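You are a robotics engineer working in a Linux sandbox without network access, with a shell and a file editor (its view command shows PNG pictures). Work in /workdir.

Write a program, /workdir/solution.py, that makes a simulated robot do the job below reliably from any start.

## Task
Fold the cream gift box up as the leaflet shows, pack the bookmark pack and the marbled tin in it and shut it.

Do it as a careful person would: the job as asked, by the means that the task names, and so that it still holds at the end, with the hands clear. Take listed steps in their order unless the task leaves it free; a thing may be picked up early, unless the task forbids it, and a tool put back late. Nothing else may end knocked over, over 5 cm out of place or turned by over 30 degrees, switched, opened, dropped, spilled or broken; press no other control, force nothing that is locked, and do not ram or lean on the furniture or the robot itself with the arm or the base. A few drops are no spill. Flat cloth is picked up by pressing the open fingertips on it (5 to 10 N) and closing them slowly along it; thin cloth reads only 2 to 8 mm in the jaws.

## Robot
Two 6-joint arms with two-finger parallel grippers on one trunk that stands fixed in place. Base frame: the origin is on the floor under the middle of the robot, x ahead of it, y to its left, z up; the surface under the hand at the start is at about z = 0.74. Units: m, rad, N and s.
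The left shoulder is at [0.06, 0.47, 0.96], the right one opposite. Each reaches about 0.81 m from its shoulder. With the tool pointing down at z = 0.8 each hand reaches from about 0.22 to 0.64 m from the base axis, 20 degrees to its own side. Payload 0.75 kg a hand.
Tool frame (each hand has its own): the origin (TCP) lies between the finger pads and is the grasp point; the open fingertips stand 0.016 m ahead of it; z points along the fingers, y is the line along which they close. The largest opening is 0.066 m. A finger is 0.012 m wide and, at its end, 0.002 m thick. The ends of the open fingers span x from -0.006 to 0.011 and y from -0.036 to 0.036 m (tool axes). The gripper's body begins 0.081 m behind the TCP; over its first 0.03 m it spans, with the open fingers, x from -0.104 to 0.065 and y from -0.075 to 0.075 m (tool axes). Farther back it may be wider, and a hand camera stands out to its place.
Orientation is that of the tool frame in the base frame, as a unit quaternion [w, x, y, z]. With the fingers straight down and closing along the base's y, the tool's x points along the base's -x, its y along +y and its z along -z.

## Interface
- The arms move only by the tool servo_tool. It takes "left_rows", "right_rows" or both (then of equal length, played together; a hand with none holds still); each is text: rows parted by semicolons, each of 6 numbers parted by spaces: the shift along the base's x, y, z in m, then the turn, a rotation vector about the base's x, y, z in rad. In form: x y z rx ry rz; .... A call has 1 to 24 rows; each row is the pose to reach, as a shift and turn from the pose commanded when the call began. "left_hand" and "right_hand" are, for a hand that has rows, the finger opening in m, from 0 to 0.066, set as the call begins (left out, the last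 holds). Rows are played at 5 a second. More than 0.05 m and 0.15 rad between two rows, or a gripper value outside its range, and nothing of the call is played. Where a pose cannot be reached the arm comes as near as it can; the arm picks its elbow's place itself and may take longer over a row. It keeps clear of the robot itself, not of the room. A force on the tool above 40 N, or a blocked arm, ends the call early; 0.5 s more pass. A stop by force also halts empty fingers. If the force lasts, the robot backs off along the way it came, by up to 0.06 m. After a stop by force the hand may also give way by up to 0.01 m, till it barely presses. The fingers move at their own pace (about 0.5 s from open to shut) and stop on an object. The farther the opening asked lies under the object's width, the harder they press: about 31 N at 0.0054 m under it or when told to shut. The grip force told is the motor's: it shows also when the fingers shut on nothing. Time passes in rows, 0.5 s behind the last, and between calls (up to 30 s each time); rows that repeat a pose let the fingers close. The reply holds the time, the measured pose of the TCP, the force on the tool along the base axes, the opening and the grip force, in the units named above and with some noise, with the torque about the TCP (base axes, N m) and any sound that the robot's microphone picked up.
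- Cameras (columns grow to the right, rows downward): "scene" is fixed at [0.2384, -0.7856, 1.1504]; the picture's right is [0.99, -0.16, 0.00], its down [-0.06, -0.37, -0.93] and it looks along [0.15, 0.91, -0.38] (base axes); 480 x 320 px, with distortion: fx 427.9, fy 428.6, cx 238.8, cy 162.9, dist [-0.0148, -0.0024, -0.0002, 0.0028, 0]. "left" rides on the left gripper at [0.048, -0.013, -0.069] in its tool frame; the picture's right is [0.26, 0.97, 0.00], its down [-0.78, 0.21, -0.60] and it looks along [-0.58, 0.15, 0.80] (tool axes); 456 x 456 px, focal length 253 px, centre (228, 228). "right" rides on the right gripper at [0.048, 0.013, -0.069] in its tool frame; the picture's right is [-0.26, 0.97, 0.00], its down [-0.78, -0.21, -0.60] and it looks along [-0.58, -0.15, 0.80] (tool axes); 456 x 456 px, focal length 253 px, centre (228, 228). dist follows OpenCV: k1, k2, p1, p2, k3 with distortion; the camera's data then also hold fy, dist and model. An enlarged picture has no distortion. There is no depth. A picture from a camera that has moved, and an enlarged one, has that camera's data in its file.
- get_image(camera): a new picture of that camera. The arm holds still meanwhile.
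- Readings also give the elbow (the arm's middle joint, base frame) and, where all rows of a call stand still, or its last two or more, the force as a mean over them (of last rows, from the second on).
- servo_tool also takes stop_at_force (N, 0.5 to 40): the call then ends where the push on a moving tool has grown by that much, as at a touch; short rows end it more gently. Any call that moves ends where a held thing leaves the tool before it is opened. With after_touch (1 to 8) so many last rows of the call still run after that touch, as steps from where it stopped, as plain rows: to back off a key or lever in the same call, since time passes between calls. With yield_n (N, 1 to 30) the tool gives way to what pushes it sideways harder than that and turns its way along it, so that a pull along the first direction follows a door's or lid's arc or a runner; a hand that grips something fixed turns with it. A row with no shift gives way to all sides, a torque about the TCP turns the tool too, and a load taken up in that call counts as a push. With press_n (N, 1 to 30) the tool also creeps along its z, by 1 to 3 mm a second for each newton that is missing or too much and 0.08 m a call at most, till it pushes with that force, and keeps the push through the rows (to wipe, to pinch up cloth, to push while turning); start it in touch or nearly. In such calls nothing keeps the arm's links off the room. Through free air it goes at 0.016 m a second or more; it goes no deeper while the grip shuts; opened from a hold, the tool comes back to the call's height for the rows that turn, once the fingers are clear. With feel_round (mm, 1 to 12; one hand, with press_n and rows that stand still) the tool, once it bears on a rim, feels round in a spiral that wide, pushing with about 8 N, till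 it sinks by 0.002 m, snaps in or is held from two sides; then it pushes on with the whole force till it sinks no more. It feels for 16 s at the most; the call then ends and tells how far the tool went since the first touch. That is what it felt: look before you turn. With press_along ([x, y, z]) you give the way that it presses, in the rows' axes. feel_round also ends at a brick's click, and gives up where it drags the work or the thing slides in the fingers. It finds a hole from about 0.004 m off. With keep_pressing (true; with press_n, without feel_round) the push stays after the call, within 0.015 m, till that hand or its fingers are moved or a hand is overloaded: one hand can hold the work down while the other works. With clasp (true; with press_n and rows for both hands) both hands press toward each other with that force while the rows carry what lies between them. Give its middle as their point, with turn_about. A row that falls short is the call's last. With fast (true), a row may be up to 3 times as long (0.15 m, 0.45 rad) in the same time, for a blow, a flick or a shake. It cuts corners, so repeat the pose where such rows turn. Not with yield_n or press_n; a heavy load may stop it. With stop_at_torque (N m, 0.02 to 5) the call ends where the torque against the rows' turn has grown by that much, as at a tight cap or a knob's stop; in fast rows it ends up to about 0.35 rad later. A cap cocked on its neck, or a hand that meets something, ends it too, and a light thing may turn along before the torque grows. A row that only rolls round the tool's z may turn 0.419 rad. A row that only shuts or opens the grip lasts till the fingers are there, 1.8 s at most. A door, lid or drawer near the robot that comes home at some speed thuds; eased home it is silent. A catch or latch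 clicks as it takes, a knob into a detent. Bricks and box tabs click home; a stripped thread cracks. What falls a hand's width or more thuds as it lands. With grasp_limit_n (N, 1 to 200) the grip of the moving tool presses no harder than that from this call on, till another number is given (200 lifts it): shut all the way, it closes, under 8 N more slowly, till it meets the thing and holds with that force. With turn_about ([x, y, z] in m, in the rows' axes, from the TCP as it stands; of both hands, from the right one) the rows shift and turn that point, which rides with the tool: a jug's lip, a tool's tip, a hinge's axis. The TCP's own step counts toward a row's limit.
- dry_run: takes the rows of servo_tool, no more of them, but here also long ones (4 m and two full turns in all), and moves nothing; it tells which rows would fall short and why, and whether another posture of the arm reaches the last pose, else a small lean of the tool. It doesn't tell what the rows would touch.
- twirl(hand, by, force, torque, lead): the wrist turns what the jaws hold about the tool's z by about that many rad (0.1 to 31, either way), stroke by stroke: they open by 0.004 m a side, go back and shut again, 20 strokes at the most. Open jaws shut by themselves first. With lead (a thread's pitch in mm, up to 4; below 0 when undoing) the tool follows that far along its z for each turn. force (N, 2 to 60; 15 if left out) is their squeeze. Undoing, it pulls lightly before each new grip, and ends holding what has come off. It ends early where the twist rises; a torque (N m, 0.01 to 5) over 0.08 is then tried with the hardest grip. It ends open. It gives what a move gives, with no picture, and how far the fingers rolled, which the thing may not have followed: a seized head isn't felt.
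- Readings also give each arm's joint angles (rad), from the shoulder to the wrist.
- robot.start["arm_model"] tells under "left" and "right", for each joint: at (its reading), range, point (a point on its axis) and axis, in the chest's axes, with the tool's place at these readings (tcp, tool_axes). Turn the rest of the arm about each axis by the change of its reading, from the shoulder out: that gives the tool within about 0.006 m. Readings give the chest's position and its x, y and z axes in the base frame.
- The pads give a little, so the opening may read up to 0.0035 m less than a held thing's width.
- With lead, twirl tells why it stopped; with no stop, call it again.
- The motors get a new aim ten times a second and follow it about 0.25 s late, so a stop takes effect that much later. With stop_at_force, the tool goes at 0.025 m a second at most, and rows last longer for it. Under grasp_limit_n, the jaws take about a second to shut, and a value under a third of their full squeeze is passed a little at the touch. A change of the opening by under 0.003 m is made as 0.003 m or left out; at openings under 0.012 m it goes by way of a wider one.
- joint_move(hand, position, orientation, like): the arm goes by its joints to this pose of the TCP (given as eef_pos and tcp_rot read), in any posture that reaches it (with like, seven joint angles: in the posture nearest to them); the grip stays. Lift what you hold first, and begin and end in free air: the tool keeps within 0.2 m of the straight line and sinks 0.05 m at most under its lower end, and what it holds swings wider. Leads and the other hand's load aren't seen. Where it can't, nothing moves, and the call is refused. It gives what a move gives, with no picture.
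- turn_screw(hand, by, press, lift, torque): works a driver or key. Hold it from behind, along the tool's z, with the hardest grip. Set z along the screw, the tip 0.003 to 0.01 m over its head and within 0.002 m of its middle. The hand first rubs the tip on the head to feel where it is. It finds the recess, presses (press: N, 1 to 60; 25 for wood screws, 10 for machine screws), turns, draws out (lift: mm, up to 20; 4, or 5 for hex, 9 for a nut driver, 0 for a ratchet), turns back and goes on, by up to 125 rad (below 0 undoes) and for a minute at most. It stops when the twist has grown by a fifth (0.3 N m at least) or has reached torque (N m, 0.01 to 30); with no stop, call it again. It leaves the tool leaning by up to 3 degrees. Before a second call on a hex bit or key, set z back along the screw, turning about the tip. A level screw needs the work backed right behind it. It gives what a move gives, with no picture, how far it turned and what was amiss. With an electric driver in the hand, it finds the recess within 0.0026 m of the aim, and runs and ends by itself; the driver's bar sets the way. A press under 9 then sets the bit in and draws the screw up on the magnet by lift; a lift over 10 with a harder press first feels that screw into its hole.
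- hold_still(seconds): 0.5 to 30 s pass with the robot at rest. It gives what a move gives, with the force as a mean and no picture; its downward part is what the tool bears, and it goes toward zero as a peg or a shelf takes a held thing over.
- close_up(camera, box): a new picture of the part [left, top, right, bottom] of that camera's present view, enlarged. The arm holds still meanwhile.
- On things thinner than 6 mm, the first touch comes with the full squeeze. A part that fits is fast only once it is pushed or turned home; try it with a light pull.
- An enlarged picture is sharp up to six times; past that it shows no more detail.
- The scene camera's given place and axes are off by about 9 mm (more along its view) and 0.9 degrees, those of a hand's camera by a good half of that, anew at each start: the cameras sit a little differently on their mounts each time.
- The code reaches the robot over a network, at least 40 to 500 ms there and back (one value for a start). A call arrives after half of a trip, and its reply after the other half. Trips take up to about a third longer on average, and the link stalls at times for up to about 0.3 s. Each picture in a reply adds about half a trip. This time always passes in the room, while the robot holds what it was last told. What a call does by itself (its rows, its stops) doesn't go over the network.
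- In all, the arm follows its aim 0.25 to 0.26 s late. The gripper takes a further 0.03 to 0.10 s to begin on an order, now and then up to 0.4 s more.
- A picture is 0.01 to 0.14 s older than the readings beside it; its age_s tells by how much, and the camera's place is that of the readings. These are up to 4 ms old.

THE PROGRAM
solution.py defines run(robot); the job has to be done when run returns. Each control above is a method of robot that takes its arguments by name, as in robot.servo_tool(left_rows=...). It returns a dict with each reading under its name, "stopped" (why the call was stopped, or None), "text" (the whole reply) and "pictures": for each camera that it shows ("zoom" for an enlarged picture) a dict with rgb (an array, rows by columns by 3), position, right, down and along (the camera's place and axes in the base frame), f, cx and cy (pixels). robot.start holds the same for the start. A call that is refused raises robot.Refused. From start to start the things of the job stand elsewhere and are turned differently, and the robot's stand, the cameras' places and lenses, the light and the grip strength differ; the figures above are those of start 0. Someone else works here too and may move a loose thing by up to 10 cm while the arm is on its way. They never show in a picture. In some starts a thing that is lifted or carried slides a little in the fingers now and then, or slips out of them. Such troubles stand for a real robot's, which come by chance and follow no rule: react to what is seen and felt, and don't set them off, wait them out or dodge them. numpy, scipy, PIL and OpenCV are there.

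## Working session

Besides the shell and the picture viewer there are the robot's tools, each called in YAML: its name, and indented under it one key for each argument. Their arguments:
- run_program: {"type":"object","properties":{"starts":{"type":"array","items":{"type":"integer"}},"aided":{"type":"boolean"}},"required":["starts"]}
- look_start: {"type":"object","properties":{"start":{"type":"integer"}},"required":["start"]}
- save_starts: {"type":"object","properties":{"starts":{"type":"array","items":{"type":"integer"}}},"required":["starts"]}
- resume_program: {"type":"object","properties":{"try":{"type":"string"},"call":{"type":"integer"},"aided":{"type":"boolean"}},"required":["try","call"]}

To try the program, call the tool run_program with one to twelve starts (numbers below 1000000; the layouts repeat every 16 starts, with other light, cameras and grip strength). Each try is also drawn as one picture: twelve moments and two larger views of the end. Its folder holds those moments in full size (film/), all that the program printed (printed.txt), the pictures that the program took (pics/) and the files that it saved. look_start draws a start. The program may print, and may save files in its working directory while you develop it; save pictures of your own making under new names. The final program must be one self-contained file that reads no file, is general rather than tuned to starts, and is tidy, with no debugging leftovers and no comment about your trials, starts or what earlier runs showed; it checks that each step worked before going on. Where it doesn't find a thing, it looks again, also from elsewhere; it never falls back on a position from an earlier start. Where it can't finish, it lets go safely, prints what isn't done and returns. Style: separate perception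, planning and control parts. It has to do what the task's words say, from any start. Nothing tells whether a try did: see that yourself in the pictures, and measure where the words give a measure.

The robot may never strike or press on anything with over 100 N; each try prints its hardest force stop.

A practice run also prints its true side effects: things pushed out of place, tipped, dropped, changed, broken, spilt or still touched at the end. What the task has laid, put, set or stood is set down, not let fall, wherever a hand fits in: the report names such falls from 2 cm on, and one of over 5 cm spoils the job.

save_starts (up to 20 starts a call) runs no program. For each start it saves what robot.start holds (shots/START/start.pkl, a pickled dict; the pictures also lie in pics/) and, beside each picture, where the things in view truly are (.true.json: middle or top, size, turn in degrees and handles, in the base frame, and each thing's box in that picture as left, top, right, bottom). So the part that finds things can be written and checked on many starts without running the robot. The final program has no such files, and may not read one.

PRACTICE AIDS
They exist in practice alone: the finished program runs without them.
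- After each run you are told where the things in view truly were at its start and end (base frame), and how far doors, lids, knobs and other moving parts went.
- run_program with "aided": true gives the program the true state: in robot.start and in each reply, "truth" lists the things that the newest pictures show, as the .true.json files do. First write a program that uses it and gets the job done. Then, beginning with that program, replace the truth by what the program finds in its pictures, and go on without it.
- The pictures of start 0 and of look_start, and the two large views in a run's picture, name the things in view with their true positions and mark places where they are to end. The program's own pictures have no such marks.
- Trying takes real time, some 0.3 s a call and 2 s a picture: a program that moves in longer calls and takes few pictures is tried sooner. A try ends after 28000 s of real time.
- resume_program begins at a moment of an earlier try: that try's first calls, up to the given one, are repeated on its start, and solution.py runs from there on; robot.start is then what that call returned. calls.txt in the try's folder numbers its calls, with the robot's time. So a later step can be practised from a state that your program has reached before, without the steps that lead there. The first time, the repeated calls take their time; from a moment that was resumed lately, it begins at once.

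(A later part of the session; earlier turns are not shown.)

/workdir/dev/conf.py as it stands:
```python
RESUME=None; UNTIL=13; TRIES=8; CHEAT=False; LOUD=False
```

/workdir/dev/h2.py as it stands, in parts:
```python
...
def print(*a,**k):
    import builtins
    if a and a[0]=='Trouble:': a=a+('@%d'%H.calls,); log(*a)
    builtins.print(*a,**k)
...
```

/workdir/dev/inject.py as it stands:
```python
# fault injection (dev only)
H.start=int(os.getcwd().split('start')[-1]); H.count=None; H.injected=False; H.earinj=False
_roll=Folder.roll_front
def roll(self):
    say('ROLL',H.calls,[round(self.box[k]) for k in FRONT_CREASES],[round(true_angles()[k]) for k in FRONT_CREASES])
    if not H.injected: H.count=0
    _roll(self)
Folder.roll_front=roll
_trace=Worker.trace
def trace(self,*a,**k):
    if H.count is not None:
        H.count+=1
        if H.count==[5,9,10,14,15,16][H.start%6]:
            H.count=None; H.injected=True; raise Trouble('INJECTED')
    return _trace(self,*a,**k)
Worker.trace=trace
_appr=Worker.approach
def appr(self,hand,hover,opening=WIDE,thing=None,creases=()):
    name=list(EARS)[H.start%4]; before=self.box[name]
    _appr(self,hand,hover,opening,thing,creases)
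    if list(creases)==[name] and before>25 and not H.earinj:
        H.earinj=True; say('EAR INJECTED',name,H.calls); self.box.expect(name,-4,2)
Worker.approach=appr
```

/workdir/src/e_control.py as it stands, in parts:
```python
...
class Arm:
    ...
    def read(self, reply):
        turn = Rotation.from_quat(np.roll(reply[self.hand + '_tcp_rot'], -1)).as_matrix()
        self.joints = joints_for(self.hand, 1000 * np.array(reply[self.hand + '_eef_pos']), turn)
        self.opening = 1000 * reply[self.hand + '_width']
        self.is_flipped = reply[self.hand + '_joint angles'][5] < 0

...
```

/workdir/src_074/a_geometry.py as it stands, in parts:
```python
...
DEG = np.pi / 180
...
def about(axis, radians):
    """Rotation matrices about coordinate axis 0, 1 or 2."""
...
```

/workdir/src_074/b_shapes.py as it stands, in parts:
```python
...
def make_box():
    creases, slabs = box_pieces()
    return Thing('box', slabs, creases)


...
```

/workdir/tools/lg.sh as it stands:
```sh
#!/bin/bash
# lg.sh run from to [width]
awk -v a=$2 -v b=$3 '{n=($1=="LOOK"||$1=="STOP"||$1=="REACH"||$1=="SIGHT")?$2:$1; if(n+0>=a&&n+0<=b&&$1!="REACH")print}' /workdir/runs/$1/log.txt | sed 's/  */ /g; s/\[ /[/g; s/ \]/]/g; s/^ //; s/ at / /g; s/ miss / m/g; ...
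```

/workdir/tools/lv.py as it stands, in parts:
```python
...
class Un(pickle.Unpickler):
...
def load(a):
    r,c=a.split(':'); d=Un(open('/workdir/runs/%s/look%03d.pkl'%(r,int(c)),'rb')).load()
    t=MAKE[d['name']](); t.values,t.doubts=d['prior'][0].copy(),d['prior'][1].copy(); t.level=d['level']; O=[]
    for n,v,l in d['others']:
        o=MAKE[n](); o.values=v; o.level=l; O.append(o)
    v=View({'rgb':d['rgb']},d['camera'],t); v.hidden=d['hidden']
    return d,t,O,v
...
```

```bash
cd /workdir
cat > tools/lf.sh <<'E'
#!/bin/bash
# like lg.sh but only front-related angles
/workdir/tools/lg.sh $1 $2 $3 400 | sed -E 's/ (nbe|fbe|ba|li|fl|nw|fw)=[^ ]+//g; s/cpu[0-9.]+ //; s/ bias \[[^]]*\]//' | cut -c1-${4:-170}
E
chmod +x tools/lf.sh; tools/lf.sh 077_start102 309 326; echo; tools/lf.sh 077_start98 322 337;  tools/lf.sh 077_start98 346 372
```

```text
309 t515 R n9 [-1.6 -149.1 101.6] m[-1.6 0.9 -0.4] w65.6 F[8. 7. -4.] g0 | ri=8 ns=83 nfe=84 fs=81 ffe=82
310 t516 R n3 [0.7 -150. 80.4] m[0.7 0. 0.4] w65.6 F[1. 1. 4.] g0 | ri=8 ns=83 nfe=84 fs=81 ffe=82
LOOK 311 r box ok=1 q=0.78 n=123 tries=1 spot [384.7 -2. -4.4] d[-0.3 0. -0.] err [3.6 -1.5 0.3] fr=2/1~2 ri=6/8~3 in=-3/-1~4 ns=82/83~2 nfe=85/84~1 fs=83/81~1 ffe=85/82~
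312 t519 R n5 [-1.6 -187.9 59.2] m[-1.6 -1.9 0.2] w0.0 F[1. 2. 4.] g25 | ri=8 ns=83 nfe=84 fs=81 ffe=82
313 t520 R n3 [-1.8 -187.5 36.4] m[-1.8 -1.5 -0.6] w0.0 F[-5. -4. 4.] g25 | ri=8 ns=83 nfe=84 fs=81 ffe=82
314 t523 L n11 [-4.7 7. 41.5] m[-4.7 2. 2.5] w30.0 F[2. -1. 3.] g0 | ri=8 ns=83 nfe=84 fs=81 ffe=82
315 t524 L n3 [-3.1 6.1 19.] m[-3.1 1.1 2.] w30.0 F[-8. 6. 4.] g0 | ri=8 ns=83 nfe=84 fs=81 ffe=82
316 t526 L n4 [-1.1 4. 6.3] m[-1.1 -1. 1.3] w29.8 F[-8. 8. 18.] g0 | ri=8 ns=83 nfe=84 fs=81 ffe=82
317 t528 R n9 [-1.6 -152.9 31.1] m[-1.6 -1.4 0.1] w0.0 F[-4. -8. -4.] g25 | fr=5 ri=24 in=10 ns=83 nfe=84 fs=81 ffe=82
318 t530 R n6 [-1.2 -119.9 67.] m[-1.2 -2.5 -2.1] w0.0 F[-1. -4. -5.] g25 | fr=25 ri=38 in=16 ns=83 nfe=84 fs=81 ffe=82
319 t530 R n1 [-1.4 -111.7 71.6] m[-1.4 0.4 0.2] w12.7 F[-2. -5. -4.] g0 | fr=36 ri=39 in=15 ns=83 nfe=84 fs=81 ffe=82
320 t531 L n1 [-0.5 5.8 9.] m[-0.5 0.8 0.] w30.0 F[8. -6. -5.] g0 | fr=33 ri=32 in=10 ns=83 nfe=84 fs=81 ffe=82
321 t533 L n6 [1.2 31.8 41.9] m[1.2 -0.9 -2.5] w44.0 F[8. -6. -6.] g0 | fr=28 ri=32 in=11 ns=83 nfe=84 fs=81 ffe=82
322 t534 L n2 [0.4 31.8 72.1] m[0.4 -0.9 -1.1] w44.0 F[-0. -0. -6.] g0 | fr=28 ri=32 in=11 ns=83 nfe=84 fs=81 ffe=82
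323 t537 L n9 [-74. 264. 222.2] m[1.3 -3. 0.2] w66.0 F[8. -4. 0.] g0 | fr=27 ri=32 in=11 ns=83 nfe=84 fs=81 ffe=82
324 t538 L n3 [-74.8 267.1 199.] m[0.6 0.1 -1.] w66.0 F[1. -1. 4.] g0 | fr=27 ri=32 in=11 ns=83 nfe=84 fs=81 ffe=82
325 t540 R n6 [-37.1 -271.2 221.6] m[-3. 0.1 -0.4] w66.0 F[0. 0. -6.] g0 | fr=32 ri=36 in=14 ns=83 nfe=83 fs=81 ffe=81
326 t541 R n3 [-33.1 -270.9 200.1] m[1. 0.5 0.1] w66.0 F[1. -0. 5.] g0 | fr=34 ri=38 in=14 ns=83 nfe=83 fs=81 ffe=81

322 t586 L n4 [-1.1 2.2 6.2] m[-1.1 -2.8 1.2] w29.8 F[-1. 1. 16.] g0 | ri=8 ns=85 nfe=86 fs=89 ffe=79
323 t588 R n10 [2.2 -151.3 31.7] m[2.2 0.2 0.7] w0.0 F[-3. -10. -4.] g25 | fr=3 ri=26 in=12 ns=85 nfe=86 fs=89 ffe=79
324 t590 R n6 [2.9 -117. 69.3] m[2.9 0.4 0.2] w0.0 F[0. -4. -4.] g25 | fr=30 ri=38 in=12 ns=85 nfe=86 fs=87 ffe=80
325 t591 R n1 [2.8 -113.8 71.5] m[2.8 -1.7 0.1] w12.7 F[2. -2. -6.] g0 | fr=38 ri=36 in=10 ns=85 nfe=86 fs=86 ffe=81
326 t592 R n1 [2.8 -105.2 74.8] m[2.8 0.1 1.9] w23.7 F[-4. -8. 6.] g0 | fr=49 ri=34 in=9 ns=85 nfe=86 fs=84 ffe=82
327 t594 R n1 [-3.8 -96.2 73.] m[-3.8 1.2 -0.] w33.5 F[-6. -9. 4.] g0 | fr=60 ri=32 in=8 ns=85 nfe=86 fs=84 ffe=84
328 t595 R n3 [-2.3 -68.9 70.9] m[-2.3 2.1 0.4] w44.3 F[-5. -8. 3.] g0 | fr=83 ri=29 in=7 ns=85 nfe=89 fs=83 ffe=88
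329 t596 R n2 [-1.8 -54.8 66.4] m[-1.8 4. 2.7] w44.6 F[-6. -8. 6.] g0 | fr=91 ri=35 in=10 ns=85 nfe=92 fs=83 ffe=93
330 t597 R n2 [-0.9 -54.3 47.5] m[-0.9 -1. -1.4] w44.9 F[-6. -6. 6.] g1 | fr=83 ri=74 in=13 ns=85 nfe=89 fs=85 ffe=89
331 t598 L n1 [-3.7 5.1 6.8] m[-3.7 0.1 -2.2] w29.9 F[10. -8. -5.] g0 | fr=83 ri=74 in=12 ns=85 nfe=89 fs=85 ffe=89
332 t600 L n6 [-3.5 31.6 40.9] m[-3.5 -1.1 -3.5] w43.9 F[9. -7. -8.] g0 | fr=82 ri=76 in=11 ns=86 nfe=89 fs=86 ffe=89
333 t602 L n2 [-3. 32. 65.6] m[-3. -0.7 -5.] w43.9 F[-0. -2. -6.] g0 | fr=82 ri=76 in=11 ns=86 nfe=89 fs=86 ffe=89
334 t602 R n1 [1.9 -52.3 58.] m[1.9 1. 2.5] w44.5 F[-0. -0. -6.] g0 | fr=83 ri=63 in=6 ns=86 nfe=89 fs=86 ffe=89
335 t605 R n6 [-0.4 -69.1 97.4] m[-0.4 1.1 0.2] w58.5 F[7. 9. -5.] g0 | fr=45 ri=42 ns=86 nfe=86 fs=86 ffe=83
336 t606 R n2 [0.6 -68.4 110.2] m[0.6 1.8 1.] w58.5 F[-1. 1. -6.] g0 | fr=45 ri=42 ns=86 nfe=86 fs=86 ffe=83
337 t608 L n9 [-91.6 263.1 222.] m[2.2 -0.6 0.] w65.9 F[7. -4. 0.] g0 | fr=45 ri=42 ns=86 nfe=86 fs=86 ffe=83
LOOK 346 r box ok=1 q=0.70 n=369 tries=1 spot [399. 50.7 -7.7] d[0.1 -0.1 -0.] err [-1.5 -3.3 -0.2] fr=43/45~1 ri=40/42~3 in=8/2~4 ns=87/86~2 nfe=86/86~2 fs=85/86~1 ffe=8
347 t670 R n10 [-0.8 -150.6 102.] m[-0.8 -0.6 -0.] w66.0 F[2. 1. 4.] g0 | fr=45 ri=42 ns=86 nfe=86 fs=86 ffe=83
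348 t671 R n3 [-1.5 -149.4 80.] m[-1.5 0.6 -0.] w66.0 F[1. 2. 4.] g0 | fr=45 ri=42 ns=86 nfe=86 fs=86 ffe=83
LOOK 349 r box ok=1 q=0.69 n=94 tries=1 spot [398.9 51.1 -7.5] d[-0.1 0.4 0.1] err [-1.7 -2.9 -0.] fr=43/45~1 ri=39/42~2 in=7/2~3 ns=87/86~2 nfe=86/86~2 fs=85/86~2 ffe=86
350 t674 R n2 [-0.8 -125.7 122.2] m[-0.8 -1.8 -7.] w0.0 F[-3. -3. -3.] g25 | fr=45 ri=42 ns=86 nfe=86 fs=86 ffe=83
351 t675 R n3 [-2. -124.6 107.1] m[-2. -0.7 -0.] w0.0 F[1. 1. 4.] g25 | fr=45 ri=42 ns=86 nfe=86 fs=86 ffe=83
352 t678 L n11 [-5.2 4.2 42.4] m[-5.2 -0.8 3.4] w29.9 F[2. -0. 3.] g0 | fr=45 ri=42 ns=86 nfe=86 fs=86 ffe=83
353 t679 L n3 [-2.9 3.4 18.2] m[-2.9 -1.6 1.2] w29.9 F[-7. 5. 4.] g0 | fr=45 ri=42 ns=86 nfe=86 fs=86 ffe=83
354 t681 L n4 [-3.6 2.6 5.9] m[-3.6 -2.4 0.9] w29.8 F[-10. 5. 19.] g0 | fr=45 ri=42 ns=86 nfe=86 fs=86 ffe=83
355 t682 R n3 [1.4 -116.5 75.1] m[1.4 1.4 3.] w0.0 F[-5. -7. 3.] g25 | fr=45 ri=42 ns=86 nfe=86 fs=86 ffe=83
356 t684 R n3 [-2.1 -100.3 75.7] m[-2.1 4.4 2.9] w0.0 F[-6. -8. 2.] g26 | fr=48 ri=42 ns=86 nfe=86 fs=86 ffe=83
357 t685 R n1 [-1.7 -98.7 73.9] m[-1.7 1. 0.2] w12.9 F[-7. -8. 3.] g0 | fr=52 ri=43 ns=86 nfe=86 fs=85 ffe=84
358 t686 R n1 [2.5 -93.6 73.9] m[2.5 -0.2 0.3] w23.9 F[-7. -8. 3.] g0 | fr=58 ri=44 in=2 ns=86 nfe=86 fs=85 ffe=85
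359 t688 R n1 [0.8 -87.2 72.4] m[0.8 -0.9 0.1] w33.8 F[-6. -7. 3.] g0 | fr=64 ri=47 in=2 ns=86 nfe=86 fs=84 ffe=86
360 t689 R n3 [1.3 -62.7 66.7] m[1.3 -0.4 0.2] w43.7 F[-6. -11. 3.] g0 | fr=79 ri=53 in=3 ns=85 nfe=88 fs=84 ffe=88
361 t690 R n2 [1.3 -59.2 64.1] m[1.3 -0.5 0.5] w43.8 F[-5. -10. 4.] g0 | fr=80 ri=57 in=4 ns=85 nfe=88 fs=84 ffe=88
362 t691 R n2 [1. -50.6 55.] m[1. 2.8 6.2] w43.7 F[-5. -9. 12.] g0 | fr=85 ri=68 in=7 ns=85 nfe=90 fs=84 ffe=91
363 t693 L n5 [-1.3 103.9 71.6] m[-1.3 3.9 -1.4] w29.9 F[9. -3. -6.] g0 | fr=85 ri=68 in=7 ns=85 nfe=90 fs=84 ffe=91
364 t694 L n2 [-2.5 109. 14.9] m[-2.5 3. -2.1] w59.9 F[-3. 2. 5.] g0 | fr=85 ri=68 in=7 ns=85 nfe=90 fs=84 ffe=91
365 t696 L n4 [-1. 109. 5.9] m[-1. 3. 0.9] w59.5 F[-11. 6. 23.] g0 | fr=85 ri=68 in=7 ns=85 nfe=90 fs=84 ffe=91
366 t697 R n2 [1.2 -47.8 51.7] m[1.2 5. 9.6] w43.6 F[-4. -9. 17.] g0 | fr=87 ri=73 in=9 ns=86 nfe=93 fs=86 ffe=94
367 t698 R n3 [1.3 -51.1 47.] m[1.3 1.3 11.4] w38.7 F[-5. -11. 20.] g0 | fr=85 ri=87 in=9 ns=88 nfe=91 fs=88 ffe=91
368 t699 R n2 [1.5 -51.7 46.1] m[1.5 4.3 24.6] w28.1 F[-10. -19. 30.] g4 | fr=91 ri=86 in=8 ns=89 nfe=93 fs=89 ffe=93
369 t700 R n7 [7.7 -57.9 49.5] m[7.7 5.3 30.3] w15.5 F[-5. -10. 4.] g0 | fr=91 ri=84 in=4 ns=89 nfe=92 fs=89 ffe=91
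STOP 369 row 2 (right hand): 47 N (the readings are from after the stop); 
370 t701 L n1 [0.4 112. 7.] m[-1. 0.6 -3.4] w59.9 F[8. -2. -7.] g0 | fr=91 ri=83 in=4 ns=89 nfe=92 fs=89 ffe=91
371 t703 L n5 [0.3 139.8 41.1] m[-1. -0.6 -3.7] w65.9 F[8. -2. -6.] g0 | fr=91 ri=82 in=4 ns=89 nfe=91 fs=89 ffe=90
372 t704 L n3 [-0.4 140.6 106.6] m[-1.7 0.2 -2.6] w65.9 F[-0. -1. -6.] g0 | fr=91 ri=81 in=4 ns=89 nfe=91 fs=89 ffe=90
```

```bash
cd /workdir; grep -n "def wall_aim" -A6 src/d_planning.py; grep -n "def strip_contact" -A9 src/d_planning.py; grep -n "def midline_aim" -A6 src/d_planning.py; cat > tmp/fs1.py <<'E'
exec(open('/workdir/tools/lv.py').read().split("if __name__")[0])
import re
for run in sorted(glob.glob('/workdir/runs/077_*')):
    r=run.split('/')[-1]; out=[]; base=None
    for f in sorted(glob.glob(run+'/look*.pkl')):
        d=Un(open(f,'rb')).load()
        if d['name']!='box': continue
        e=d['fit'].values[:3]-d['spot']
        if 'front' not in d['guesses'][0]: continue
        if base is None: base=e; continue
        t=make_box(); tr=d['truth']; sl=np.degrees(np.arccos(-(d['camera'].axes@about(1,20*DEG).T)[2,2])) 
        if tr['front']>80: continue
        out.append('%s%s:%d/%d y%+.0f'%(f[-7:-4],'' if d['ok'] else '!',d['fit'].values[t.index['front']],tr['front'],(e-base)[1]))
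    print(r[-3:],' '.join(out))
E
python3 tmp/fs1.py
```

```text
125:def wall_aim(front, force=0.):
126-    """The trailing finger pushes the front wall from outside, and the leading one stays above it."""
127-    point = np.array([-HALF_DEPTH, CARD / 2]) + 36 * heading(180 - front) + 2.5 * heading(270 - front)
128-    return midline_aim(point, -np.interp(front, (60, 85), (42, 30)), -22, force * heading(90 - front))
129-
130-
131-def lid_point(back, lid, along, off=0.):
86:def strip_contact(front, rim, inner, along=32, off=3.4):
87-    """(y, z) of the fingertip that pushes the front wall up: at first with its flank under the
88-    inner wall's edge, later with its tip on that wall."""
89-    if front + rim + inner < 70:
90-        return strip_point(front, rim, inner, INNER) - 12 * heading(110) - 3 * heading(20)
91-    return strip_point(front, rim, inner, along, off)
92-
93-
94-FRONT_CREASES = ('front', 'rim', 'inner')
95-TABS, LOCKED = 2, (89.5, 80, 98)
137:def midline_aim(point, lean, finger=0., push=(0, 0)):
138-    """An aim on the box's midline, given as (y, z), with the fingers closing along y."""
139-    return aim([0, *point], hand_turn((0, 1), (0, lean)), finger, [0, *push])
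140-
141-
142-def wing_aim(back, lid, force=0.):
143-    """The fingers pinch the near wing, to lift the lid and the back wall by it."""
100 324:50/49 y-0 327:47/49 y+0 367:53/48 y+0 370:47/48 y-0 422:53/49 y-0 425:48/49 y-0 464:46/23 y-27 467:38/23 y+0 519:44/23 y-12 522:23/23 y-6 578:46/19 y+0 581:49/19 y+0 628:45/16 y+0 631:50/16 y+0
101 326:51/49 y+1 329:48/49 y+1
102 329!:87/35 y+179 332!:89/23 y+24 335!:14/33 y+243 338!:45/32 y+256 343!:92/32 y+nan 346!:87/32 y+nan 349!:51/32 y+nan 352:50/32 y+nan 357!:87/32 y+nan 360!:46/32 y+nan 363!:47/32 y+nan 366!:50/32 y+nan 371!:87/32 y+nan 374!:46/32 y+nan 377!:45/32 y+nan 380!:44/32 y+nan 385!:87/32 y+nan 388!:46/32 y+nan 391!:47/32 y+nan 394!:50/32 y+nan 399!:88/32 y+nan 402!:46/32 y+nan 405!:48/32 y+nan 408!:50/32 y+nan 413!:43/32 y+nan 416!:46/32 y+nan 419!:47/32 y+nan 422!:43/32 y+nan
103 356:88/50 y-37 400:47/50 y-18 403:44/50 y-2
104 304:47/46 y-1 307:46/46 y-1 347:48/46 y-0 350:48/46 y-0
105 328:46/45 y+0 331:46/45 y-0 367:52/51 y+0 370:50/51 y+1 417:47/51 y+1 420:47/51 y+0 457:53/51 y+0 460:53/51 y+0 508:53/51 y+0 511:50/51 y+2 559:52/51 y+1 562:50/51 y+2 610:51/51 y+1 613:48/51 y+1
106 392:45/46 y+1 395:46/46 y+1 435:50/46 y-1 438:46/46 y-1 490:49/46 y-1 493:47/46 y-1 545:46/20 y-25 548:19/20 y-2 602:45/18 y-23 605:50/18 y-1 668:36/18 y-1 671:50/18 y-0 711:39/12 y-1 714:21/12 y+0
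107 314:53/51 y+0 317:48/51 y+1
t96 329:21/21 y+0 332:19/21 y+1
t97 298:82/49 y-40 342:47/49 y-0 345:50/49 y+0 387:37/38 y-1 390:35/38 y-1
t98 343:45/44 y+1 346:43/44 y+0 382:50/51 y+2 385:49/51 y+1 434:51/51 y+1 437:50/51 y+0 494:51/51 y+1 497:53/51 y+1 546:52/51 y+1 549:52/51 y+1 598:51/51 y+1 601:53/51 y+1 649:51/51 y+1 652:52/51 y+1
t99 411:48/47 y-0 414:47/47 y-1 451:44/37 y-0 454:38/37 y-2 493:44/47 y-3 496:46/47 y-2 535:46/47 y-6 538:49/47 y-3 590:46/47 y-7 593:48/47 y-5 632:52/47 y-0 635:49/47 y-0 683:48/47 y-1 686:47/47 y-1
```

```bash
cd /workdir; ls; wc -l src/*.py; sed -n 60,175p src/d_planning.py
```

```text
__pycache__
dev
pics
runs
shots
solution.py
src
src_069
src_070
src_072
src_073
src_074
start0
tmp
tools
   184 src/a_geometry.py
   212 src/b_shapes.py
   404 src/c_perception.py
   510 src/d_planning.py
   244 src/e_control.py
   119 src/f_watch.py
   146 src/g_skills.py
   346 src/h_folding.py
   144 src/i_job.py
  2309 total
    point = [*(site.point - inset * outward), height + 2.5 + 2 * sind(max(roll, 0))]
    return aim(point, hand_turn(abs(outward), -roll * outward), -outward.sum() * opening / 2,
               [*(-pull * outward), -press])


def claw_opening(length, height, standing, roll):
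    """The opening at which a rolled claw holds a panel whose edge began at `height`."""
    return standing * cosd(roll) + np.sqrt(max(length ** 2 - (height + standing * sind(roll)) ** 2, 0))


def ear_aim(ear, angle, height=30., outward=0., force=0.):
    """The fingers stand astride an ear that is turned in by `angle`."""
    along = np.array([-ear.x * sind(angle), ear.y * cosd(angle)])
    ahead = np.array([-ear.x * cosd(max(angle, 0)), -ear.y * sind(max(angle, 0))])
    point = np.array([ear.x * (HALF_WIDTH + outward), ear.y * EAR_CREASE]) + 42 * along
    return aim([*point, height], hand_turn(ear.closing * ahead, along * (along @ ear.lean)),
               push=[*(force * ahead), 0])


def strip_point(front, rim, inner, along, off=CARD / 2):
    """(y, z) of a point of the inner wall, `along` from its crease and `off` toward its outside."""
    total = front + rim + inner
    return np.array([-HALF_DEPTH, CARD / 2]) + (WALL * heading(180 - front) + RIM * heading(180 - front - rim)
                                                + along * heading(180 - total) + off * heading(270 - total))


def strip_contact(front, rim, inner, along=32, off=3.4):
    """(y, z) of the fingertip that pushes the front wall up: at first with its flank under the
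    inner wall's edge, later with its tip on that wall."""
    if front + rim + inner < 70:
        return strip_point(front, rim, inner, INNER) - 12 * heading(110) - 3 * heading(20)
    return strip_point(front, rim, inner, along, off)


FRONT_CREASES = ('front', 'rim', 'inner')
TABS, LOCKED = 2, (89.5, 80, 98)
# How the three creases come to rest, the farther they were folded.
FRONT_STATES = ((0, 8, 0), (15, 12, 2), (30, 15, 3), (45, 18, 5), (48, 30, 10), (48, 43, 10), (50, 42, 30),
                (50, 53, 54), LOCKED)

# (y, z) and push of the shut fingertips as they get under the inner wall's edge and lift it.
SCOOP = (((-180, 2), (0, 0)), ((-168, 2), (0, 0)), ((-162.5, 2), (2, -1.5)), ((-161, 6), (4, 1)),
         ((-158.5, 13), (4, 1)), ((-155.5, 22), (4, 1)), ((-151.5, 31), (4, 1)))
# The way of the leading finger as it raises the front wall, folds the inner wall over the rim,
# and takes it down inside. The fingers open little by little, since they outrun the arm.
Fold = namedtuple('Fold', 'front rim inner along off lean opening push')
FOLD_OVER = ([Fold(front, 14 + front / 15, 10, 32, 3.4, 40, 0, (2, 0)) for front in (28, 36, 44)],
             [Fold(52, 17.5, 10, 32, 3.4, 40, 13, (1.5, 0))],
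             [Fold(60, 18, 10, 32, 3.4, 40, 24, (1.5, 0))],
             [Fold(68, 18.5, 10, 32, 3.4, 40, 34, (1.5, 0))],
             [Fold(78, 19, 10, 32, 3.4, 40, 44, (1.5, 0)), Fold(88, 20, 10, 32, 3.4, 40, 44, (1.5, 0))],
             [Fold(88, 30, 14, 32, 3.4, 34, 44, (1.5, -1)), Fold(88, 42, 14, 32, 3.4, 31.6, 44, (1.5, -1))],
             [Fold(86, 56, 17, 32, 3, 27, 44, (1, -3)), Fold(84, 70, 20, 33, 2.5, 22, 44, (0, -4))])
FOLD_DOWN = (Fold(85, 82, 22, 33, 2, 12, 44, (0, -4)), Fold(86, 90, 30, 33, 1.4, 0, 39, (0, -4)),
             Fold(89, 92, 58, 33, 1.4, -3, 27, (0, -3)))


def fold_aim(pose, front=0., rim=0., inner=0.):
    """The aim for a pose, where the creases already rest at the given angles."""
    pose = pose._replace(front=max(front, pose.front))
    if rim + inner > pose.rim + pose.inner:
        pose = pose._replace(rim=rim, inner=inner, lean=min(pose.lean, np.interp(rim + inner, (30, 90), (40, 22))))
    return midline_aim(strip_contact(*pose[:5]), -pose.lean, pose.opening / 2, pose.push)


def wall_aim(front, force=0.):
    """The trailing finger pushes the front wall from outside, and the leading one stays above it."""
    point = np.array([-HALF_DEPTH, CARD / 2]) + 36 * heading(180 - front) + 2.5 * heading(270 - front)
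    return midline_aim(point, -np.interp(front, (60, 85), (42, 30)), -22, force * heading(90 - front))


def lid_point(back, lid, along, off=0.):
    """(y, z) of a point of the lid, `along` from its crease and `off` toward its inside."""
    return (np.array([HALF_DEPTH, CARD / 2]) + WALL * heading(back) + along * heading(back + lid)
            + off * heading(back + lid + 90))


def midline_aim(point, lean, finger=0., push=(0, 0)):
    """An aim on the box's midline, given as (y, z), with the fingers closing along y."""
    return aim([0, *point], hand_turn((0, 1), (0, lean)), finger, [0, *push])


def wing_aim(back, lid, force=0.):
    """The fingers pinch the near wing, to lift the lid and the back wall by it."""
    turn = hand_turn((1, 0), (0, .6 * min(0, 62 - back - lid)))
    return aim([-WING_CREASE, *lid_point(back, lid, 92, 22)], turn, push=[0, *(force * heading(back + lid + 100))])


def lid_aim(back, lid, along, lean, force=0., gap=0.):
    """The leading finger pushes the lid from behind: at first with its flank on the lid's far
    edge, later with its tip. The other finger trails, to back up the back wall."""
    slope = max(back + lid, 110 - lean)
    point = (lid_point(back, lid, LID + CARD / 2, -CARD / 2) - (LID + CARD / 2 - along) * heading(slope)
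             + 2 * heading(slope - 90) + [gap, 0])
    return midline_aim(point, lean, -32, force * heading(back + lid + 90))


LID_CREASES = ('back', 'lid', 'flap')
# How these creases come to rest: before the lid was swung over, sprung open again, ajar, and shut.
LID_STATES = ((36, 0, 48), (42, 22, 50), (48, 45, 55), (75, 65, 70), (88, 78, 92), (88, 91, 90))

LEANING = 86  # the back wall, once the wings have hooked behind its ears
# The slope of the lid and the angle of its flap while the flap is tucked in behind the front wall.
TUCK_IN = ([(151, 87), (152, 95), (153, 100)], [(157, 101), (161, 101), (164, 100)], [(167, 98), (170, 95)])
LOW_LID = 159  # the slope from which on the flap reaches the rim
BEFORE_FLAP, BEFORE_RIM = midline_aim((-110, 120), -45), midline_aim((-95, 62), -40)


def lowering_aim(slope, force=3.5):
    """The leading finger presses on the lid, and the trailing one stands behind the back wall."""
    point = lid_point(LEANING, slope - LEANING, -54 / cosd(slope), -2)
    return midline_aim(point, 35, -32, force * heading(slope + 90))


def flap_aim(slope, flap, gap=0., force=0.):
    """The shut fingertips push the flap toward the box, and stay clear of its free edge."""
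```

```bash
cd /workdir; cat src/h_folding.py
```

```text
class Folder(Worker):
    """Folds the box."""

    def fold_up(self, name, flat=False):
        """Folds a panel up with one hand, in as many goes as it takes to stay up.
        A panel counts as `flat`, however it looks, till the fingers have had a hold of it."""
        site, tilts = CLAW_SITES[name], [-2.5, -.5, -4.]
        self.bring(name)
        for _ in range(10):
            self.approach('left', claw_aim(site, 14, 0, WIDE, HOVER), creases=site.creases[:1])
            angle = 0. if flat else max(0., sum(self.box[crease] for crease in site.creases))
            claw = next((claw for claw in site.claws if angle < claw.below), None)
            if claw is None:
                return
            if not self.bring(name):
                flat = not self._claw(site, claw, angle, tilts[0] * (angle < 22))
                if flat:
                    tilts.append(tilts.pop(0))
        raise Trouble('the %s does not stay up' % name)

    def _claw(self, site, claw, angle, tilt, press=15.5):
        """One finger stands on the card. The other closes on the panel's edge, and the hand rolls.
        Tells whether the fingers got a hold."""
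        arm = self.arms['left']
        reach, height = site.length * heading(angle)
        inset = min(60 - reach, claw.inset)
        stance = lambda *state: claw_aim(site, inset, *state)
        trace = lambda aims, opening=None, **settings: self.trace('left', aims, opening, **settings)
        self.box.expect_between(site.creases[0], angle - 4, 104 if claw.pinch else angle + 40)
        for name, crease in self.box.creases.items():
            if crease.parent in site.creases:
                self.box.expect(name, self.box[name] - 7 * bool(claw.pinch), 2.4 + 3 * bool(claw.pinch))
        trace([stance(tilt, WIDE, height + 20)])
        trace([stance(tilt, WIDE, *stage) for stage in ((10, 0), (6, 0), (0, 0), (0, press / 2), (0, press))], step=20)
        least = inset + reach - 13 if angle < 8 else claw.closing
        for tilt in tilt + np.arange(4.):
            trace([stance(tilt, inset + reach, 0, press, claw.pull)], least, squeeze=9 + .8 * claw.pull, hold=3)
            if arm.opening < 62:
                break
        if angle < 8 and arm.opening < least + 2.5:
            trace([stance(tilt, arm.opening, lift) for lift in (2, 25)])
            return False
        standing = arm.opening - reach
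        rolls = np.linspace(tilt, claw.roll, 1 + int(np.ceil((claw.roll - tilt) / 8.2)))[1:]
        openings = [max(claw.closing, claw_opening(site.length, height, standing, roll)) for roll in rolls]
        trace([stance(roll, opening, 0, press, claw.pull * (roll < 20)) for roll, opening in zip(rolls, openings)],
              claw.closing)
        held, pinching = arm.opening >= claw.lost, claw.pinch and arm.opening < 39
        if pinching:
            openings = np.linspace(arm.opening, max(7, claw.closing), 5)
            trace([stance(claw.roll, opening, 0, .7 * press) for opening in openings], claw.closing,
                  squeeze=22, hold=5 * claw.pinch)
        trace([stance(claw.roll, openings[-1] + 5, 0, 3.5)], arm.opening + 3.2 if arm.opening > 12 else None)
        if pinching:
            for roll, opening, force in RELEASE:
                if opening > arm.opening + 3:
                    trace([stance(roll, opening + 2.5, 0, force)], opening, squeeze=FULL_SQUEEZE)
            trace([stance(18, 38, 2), stance(10, 38, 8)], 38)
            trace([stance(8, 50, 10), stance(0, 50, site.length + 15)], 50)
        else:
            narrow, wide = arm.opening, np.clip(arm.opening + 13, 50, WIDE)
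            trace([stance(.7 * claw.roll, (narrow + wide) / 2, 1, 3), stance(.5 * claw.roll, wide, 4),
                   stance(.4 * claw.roll, wide, 8), stance(0, wide, .8 * site.length + 20)], wide, squeeze=FULL_SQUEEZE)
        return held

    def turn_ears(self, names, hold, peak, enough):
        """Turns ears in, as far as `peak`, till they rest at `enough`. The other hand holds the box."""
        holding = False
        for name in names:
            for go in range(4):
                self._approach_ear(name)
                if self.box[name] >= enough - 8 * go:
                    break
                if go == 3:
                    raise Trouble('the %s does not stay in' % name)
                if not holding:
                    self.hold_down(hold)
                    holding = True
                self._turn_ear(name, peak)
        if holding:
            self.let_go(hold.hand)
            self.park(hold.hand)

    def _approach_ear(self, name):
        """The table's edge can pass for an ear that still stands out, so an ear that seems not
        to have stayed in is looked at from elsewhere too."""
        ear, expected = EARS[name], self.box[name]
        hover = ear_aim(ear, expected, HOVER + 5)
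        self.approach(ear.hand, hover, 40, creases=[name])
        if self.box[name] < expected - 25:
            self.box.expect_between(name, -15, 100)
            self.inspect(ear.hand, self.box, hover.tip * [.7, .7, 0], [name], slant=24)
            self.travel(ear.hand, hover.at(self.box.spot), 40)

    def _turn_ear(self, name, peak, force=1.4):
        ear, start, side = EARS[name], self.box[name], self.box.creases[name].parent
        outward, rest = 30 / np.tan(self.box[side] * DEG), springback(peak) + 6
        trace = lambda aims, opening=None, **settings: self.trace(ear.hand, aims, opening, **settings)
        self.box.expect_between(name, start - 4, rest + 12)
        self.box.unsettle([side], 4)
        trace([ear_aim(ear, start, height, outward + 2) for height in (HOVER + 5, 30)], 30)
        trace([ear_aim(ear, start, 30, outward / 2)], 4, squeeze=25, hold=2)
        trace([ear_aim(ear, angle, 30, outward / 2 * max(0, 1 - angle / 40), force)
               for angle in np.linspace(start, peak - 15, int((peak - start) / 8))[1:]], lead=.8)
        trace([ear_aim(ear, angle, force=force) for angle in (peak - 7, peak)], lead=.8, hold=10)
        trace([ear_aim(ear, rest + (peak - rest) * part, force=force * part) for part in np.linspace(1, 0, 10)[1:]])
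        trace([ear_aim(ear, rest, height, outward / 2) for height in (30, 30, HOVER + 5)], 25, squeeze=FULL_SQUEEZE)

    def roll_front(self):
        """Pushes the front wall up, and folds the inner wall over the ears and down inside."""
        self.approach('right', midline_aim((-150, HOVER + 10), -30), creases=['front'])
        front, rim, inner = (max(0, self.box[crease]) for crease in FRONT_CREASES)
        if rim + inner > 70:
            self._stand_front_up(front)
        else:
            self._fold_front_over(front, rim, inner)
        lifted = pressing(HOLD_BASE_FROM_BEHIND).raised(6)
        self.trace('left', [lifted.shifted([0, *shift]) for shift in ((0, 0), (37, 55), (95, 62))])
        self.trace('left', [pressing(HOLD_BACK_WALL).raised(height) for height in (40, 12)], HOLD_BACK_WALL.opening)
        self.press_on(HOLD_BACK_WALL)
        for pose in FOLD_DOWN:
            self.trace('right', [fold_aim(pose)], pose.opening, step=8, turn_step=5.7, lead=.8)

    def _fold_front_over(self, front, rim, inner):
        folding = lambda poses: [fold_aim(pose, front, rim, inner) for pose in poses]
        if front < 20:
            start = [midline_aim(point, -40, push=push) for point, push in SCOOP]
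        else:
            start = [folding(FOLD_OVER[0])[0].raised(0).shifted([0, -12, 0])]
        self.travel('right', start[0].raised(35).shifted([0, -6, 0]).at(self.box.spot), 0)
        self.hold_down(HOLD_BASE_FROM_BEHIND)
        self.trace('right', start, step=12)
        for stage in FOLD_OVER:
            self.trace('right', folding(stage), stage[0].opening, step=13, lead=.8)

    def _stand_front_up(self, front):
        """Raises a front wall whose inner wall is folded over already."""
        angles = np.linspace(min(front, 80), 85, 6)
        outside = wall_aim(angles[0]).shifted([0, -14, 0])
        self.travel('right', outside.raised(40).at(self.box.spot), 44)
        self.hold_down(HOLD_BASE_FROM_BEHIND)
        self.trace('right', [outside.raised(10), outside.raised(4)] + [wall_aim(angle, 1.5) for angle in angles],
                   step=12, lead=.8)

    def pinch_tabs_home(self):
        """Pinches the inner wall to the front wall. Rocking the hand outward lifts the tabs over the
        floor of the box. Once the walls lie together, the tabs are worked down into their slots."""
        arm, height = self.arms['right'], 19
        trace = lambda aims, opening=None, **settings: self.trace('right', aims, opening, lead=0, **settings)
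        pinch = lambda lean, force=0.: midline_aim((-58.5, height), lean, 4.75, (0, -force))
        trace([pinch(3, 3)], 0, step=5, hold=5)
        if arm.opening < 3:
            raise Trouble('the front wall is not between the fingers')
        for _ in range(9):
            if self.tabs_are_home() or height < 8:
                break
            trace([pinch(-np.interp(arm.opening, (9, 16), (5, 15)), 2)], squeeze=FULL_SQUEEZE, turn_step=3.4, hold=3)
            trace([pinch(0, 1)], turn_step=3.4, hold=3)
            if arm.opening < 10 and not self.tabs_are_home():
                trace([pinch(5, 7), pinch(0, 4)], turn_step=2, hold=1)
                height -= 4
                if not self.tabs_are_home():
                    trace([pinch(0, force) for force in (4, 4, 8, 12)], 0, squeeze=14, hold=2)
        height = arm.pose.tip[2] - TABLE
        trace([pinch(0)], hold=1)
        trace([pinch(0)], 24, squeeze=FULL_SQUEEZE, hold=3)
        self.let_go('right')
        self.let_go('left')

    def tabs_are_home(self):
        return self.motion.clicks >= TABS

    def front_stands(self):
        """Looks whether the front wall stands. How far it is folded over, if it has sprung back,
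        shows only at a slant."""
        for name in FRONT_EARS:
            self.box.expect(name, 86, 2.4)
        for name in ('near side', 'far side'):
            self.box.expect(name, 85, 4)
        self.box.unsettle(BACK_EARS, 4)
        self.park('left')
        guesses = [dict(zip(FRONT_CREASES, state)) for state in FRONT_STATES]
        for slant in (0, 48):
            self.inspect('right', self.box, (0, -70, 25), ['front'], guesses, slant)
            if not 20 < self.box['front'] <= 80:
                break
        return self.box['front'] > 80

    def press(self, hold, force):
        self.hold_down(hold, force / 2)
        self.trace(hold.hand, [pressing(hold, force)], hold=5)
        self.let_go(hold.hand)

    def raise_back(self):
        """Lifts the lid by a wing till the back wall stands, so that its crease sets."""
        box = self.box
        trace = lambda aims, opening=None, **settings: self.trace('left', aims, opening, **settings)
        self.approach('left', wing_aim(box['back'], box['lid']).raised(55), 40)
        back, lid = box['back'], box['lid']
        self.hold_down(HOLD_BASE_FROM_FRONT)
        box.expect_between('back', back - 4, 55)
        box.expect_between('lid', lid - 6, lid + 16)
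        trace([wing_aim(back, lid).raised(height) for height in (40, 0)], 30, step=15)
        trace([wing_aim(back, lid)], 0, squeeze=12, hold=5)
        trace([wing_aim(angle, lid + angle / 5, 1) for angle in np.linspace(back, 40, 7)[1:]], lead=.8)
        trace([wing_aim(angle, lid + 8, 1) for angle in np.linspace(40, 80, 7)[1:]], lead=.8, hold=10)
        trace([wing_aim(42 + 38 * part, lid + 2 + 6 * part, part) for part in np.linspace(1, 0, 7)[1:]], lead=0)
        trace([wing_aim(42, lid + 2).raised(height) for height in (0, 0, 50)], 20, squeeze=FULL_SQUEEZE, lead=0)
        self.let_go('right')

    def swing_lid(self):
        """The left hand swings the lid over while the right one holds the box."""
        left = lambda aims: self.trace('left', aims, lead=.8)
        back, lid = self.box['back'], self.box['lid']
        upright = max(22, lid)
        self.travel('left', lid_aim(back, lid, 85, 42, gap=25).at(self.box.spot))
        self.hold_down(HOLD_RIM_LOW, 13)
        left([lid_aim(back, lid, 85, 42, gap=5)]
             + [lid_aim(back + (82 - back) * part, lid + (upright - lid) * part, 85 + 3 * part, 42, 1.2 * part)
                for part in np.linspace(0, 1, 8)])
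        left([lid_aim(82 + 8 * min(1, 3 * part), max(upright, 22 + 28 * part), 88 - 36 * part, 42 - 7 * part,
                      1.5 + 1.5 * part) for part in np.linspace(0, 1, 8)[1:]])
        left([lid_aim(90, 54, 55, 35, 3), lid_aim(90, 58, 59, 35, 3), lowering_aim(151, 2.5)])
        self.trace('right', [midline_aim((-55, height), -50) for height in (52, 57)], hold=1)
        self.trace('right', [midline_aim((-100, 62), -50)])

    def catch_lid(self, slope):
        """The left hand comes down on a lid that stands ajar."""
        self.travel('right', (BEFORE_FLAP if slope < LOW_LID else BEFORE_RIM).at(self.box.spot), 0)
        self.travel('left', lowering_aim(slope - 3, 0).shifted([0, 12, 25]).at(self.box.spot))
        self.trace('left', [lowering_aim(slope - 3, 0).shifted([0, 6, 6]), lowering_aim(max(slope, 151), 0)], step=10)

    def tuck_flap(self):
        """The right hand guides the flap in behind the front wall as the left one lowers the lid."""
        flap = min(self.box['flap'], 55)
        tucking = lambda slope, angle: flap_aim(slope, angle, force=(angle - flap) / 14)
        self.trace('right', [BEFORE_FLAP, flap_aim(150, flap, 16)])
        self.trace('right', [tucking(149, angle) for angle in np.linspace(flap, 77, 4)], lead=.8)
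        self.arms['left'].trim *= 0
        for stage in TUCK_IN:
            self.motion.move({'left': [lowering_aim(slope).at(self.box.spot) for slope, _ in stage],
                              'right': [tucking(*state).at(self.box.spot) for state in stage]}, lead=.6)

    def press_lid_home(self):
        """The left hand presses the lid down. If the flap stands on the rim, the right one nudges it off."""
        arm = self.arms['left']
        self.trace('right', [midline_aim((-70, 60), -40)])
        self.trace('left', [lowering_aim(171)], hold=1)
        if arm.pose.tip[2] - arm.goal.tip[2] > 4.5:
            self.trace('left', [lowering_aim(163, 2)])
            self.trace('right', [midline_aim((y, 60), -40, push=(4, 0)) for y in (-56, -50, -44)], step=6)
            self.trace('left', [lowering_aim(168)])
        self.trace('right', [midline_aim(point, -40) for point in ((-75, 64), (-110, 80))])
        self.trace('left', [lowering_aim(slope, 5) for slope in (174, 177, 179)], hold=3)
        self.motion.move({'left': [arm.goal.raised(z).shifted([0, y, 0]) for y, z in ((0, 10), (20, 40), (40, 90))]})

    def lid_gap(self):
        """Looks by how many degrees the lid stands open."""
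        self.park('left')
        for crease, angle in zip(LID_CREASES, LID_STATES[2]):
            self.box.expect(crease, angle, 5)
        guesses = [dict(zip(LID_CREASES, state)) for state in LID_STATES]
        self.inspect('right', self.box, (0, 0, 45), ['back', 'lid'], guesses, 36)
        return 180 - self.box['back'] - self.box['lid']


class Packer(Folder):
    """Puts the items into the box."""

    def find(self, item):
        """Looks where an item was last seen, and then all over the table."""
        try:
            self.inspect('right', item)
        except Trouble:
            if not self.watch.search_item(item, self.scan('right', SEARCH_PLACES)):
                raise Trouble('the %s is not to be found' % item.name)
        item.level = CARD * is_in_box(item, self.box)

    def clear_away(self, item):
        goal = parking_spot(item, self.watch.ground, self.watch.others(item))
        self.slide(item, lambda: item_stroke(item, goal, self.watch.ground),
                   lambda: np.linalg.norm(goal[:2] - item.spot[:2]) < 25)

    def is_packed(self, item):
        self.find(item)
        if item.level and not self.watch.look('right', self.box, (NEAR, MOVED)):
            self.inspect('right', self.box)
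        return is_packed(item, self.box, self.watch.items)

    def pack(self, item):
        """Takes an item from where it lies and sets it down in its part of the box."""
        place = room_for(item, self.box, self.watch.items).mean(0)
        plan = lambda: packing_moves(item, self.box, place, self.watch.ground, self.watch.others(item))
        if plan() is None and not item.level:
            self.clear_away(item)
        take, put, yaw = plan() or (None,) * 3
        if take is None:
            raise Trouble('the %s cannot be taken where it lies' % item.name)
        self.approach('right', take.raised(HOVER), thing=item)
        self.trace('right', [take.raised(height) for height in (45, 25)], thing=item, lead=.8)
        self.trace('right', [take], thing=item, step=12, lead=0)
        self.trace('right', [take], 0, item, squeeze=16, hold=6, lead=0)
        try:
            self._carry(item, take.at(item.spot), put.at(self.box.spot))
            self._look_past(item, put)
            slip = self.watch.slip_in_hand('right', item, self.box.spot[2] + yaw, put.tip[2] - CARD)
            self._set_down(put.shifted(-slip @ frame_of(self.box.spot)[0]), self.box)
        except Trouble:
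            if self._holds(item):
                self._carry(item, self.arms['right'].goal, take.at(item.spot))
                self._set_down(take, item)
            else:
                item.values[:2] = self.arms['right'].pose.tip[:2]
            raise
        item.values[:] = *to_world(self.box.spot, [*place, 0])[0, :2], wrapped(self.box.spot[2] + yaw)
        item.level = CARD

    def _holds(self, item):
        return abs(self.arms['right'].opening - item.width) < 6

    def _carry(self, item, start, end):
        """Takes the item in the hand from the aim `start` to just over the aim `end`."""
        start, end = (goal.raised(TABLE + CLEARANCE - goal.tip[2]) for goal in (start, end))
        for path in ([start], swing('right', start, end, .14)):
            if self._holds(item):
                self.motion.move({'right': path}, step=45, carrying=True)
        if not self._holds(item):
            raise Trouble('the %s is not in the hand' % item.name)

    def _look_past(self, item, put):
        """Looks how the box lies under the item in the hand."""
        for height in (0, 70):
            if height:
                self.trace('right', [put.raised(CLEARANCE + height)], carrying=True)
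            if self.watch.look('right', self.box, (NEAR, MOVED), item):
                return
        raise Trouble('the box does not show')

    def _set_down(self, goal, thing):
        """Lowers the item in the hand to an aim in the frame of `thing`, and lets it go."""
        trace = lambda aims, opening=None, **settings: self.trace('right', aims, opening, thing, **settings)
        trace([goal.raised(height) for height in (CLEARANCE - goal.tip[2], 35)], lead=.8, carrying=True)
        trace([goal.raised(12), goal.raised(-1)], step=12, lead=0, carrying=True)
        trace([goal, goal, goal.raised(HOVER + 10)], self.arms['right'].opening + 12, squeeze=FULL_SQUEEZE, lead=0)
```

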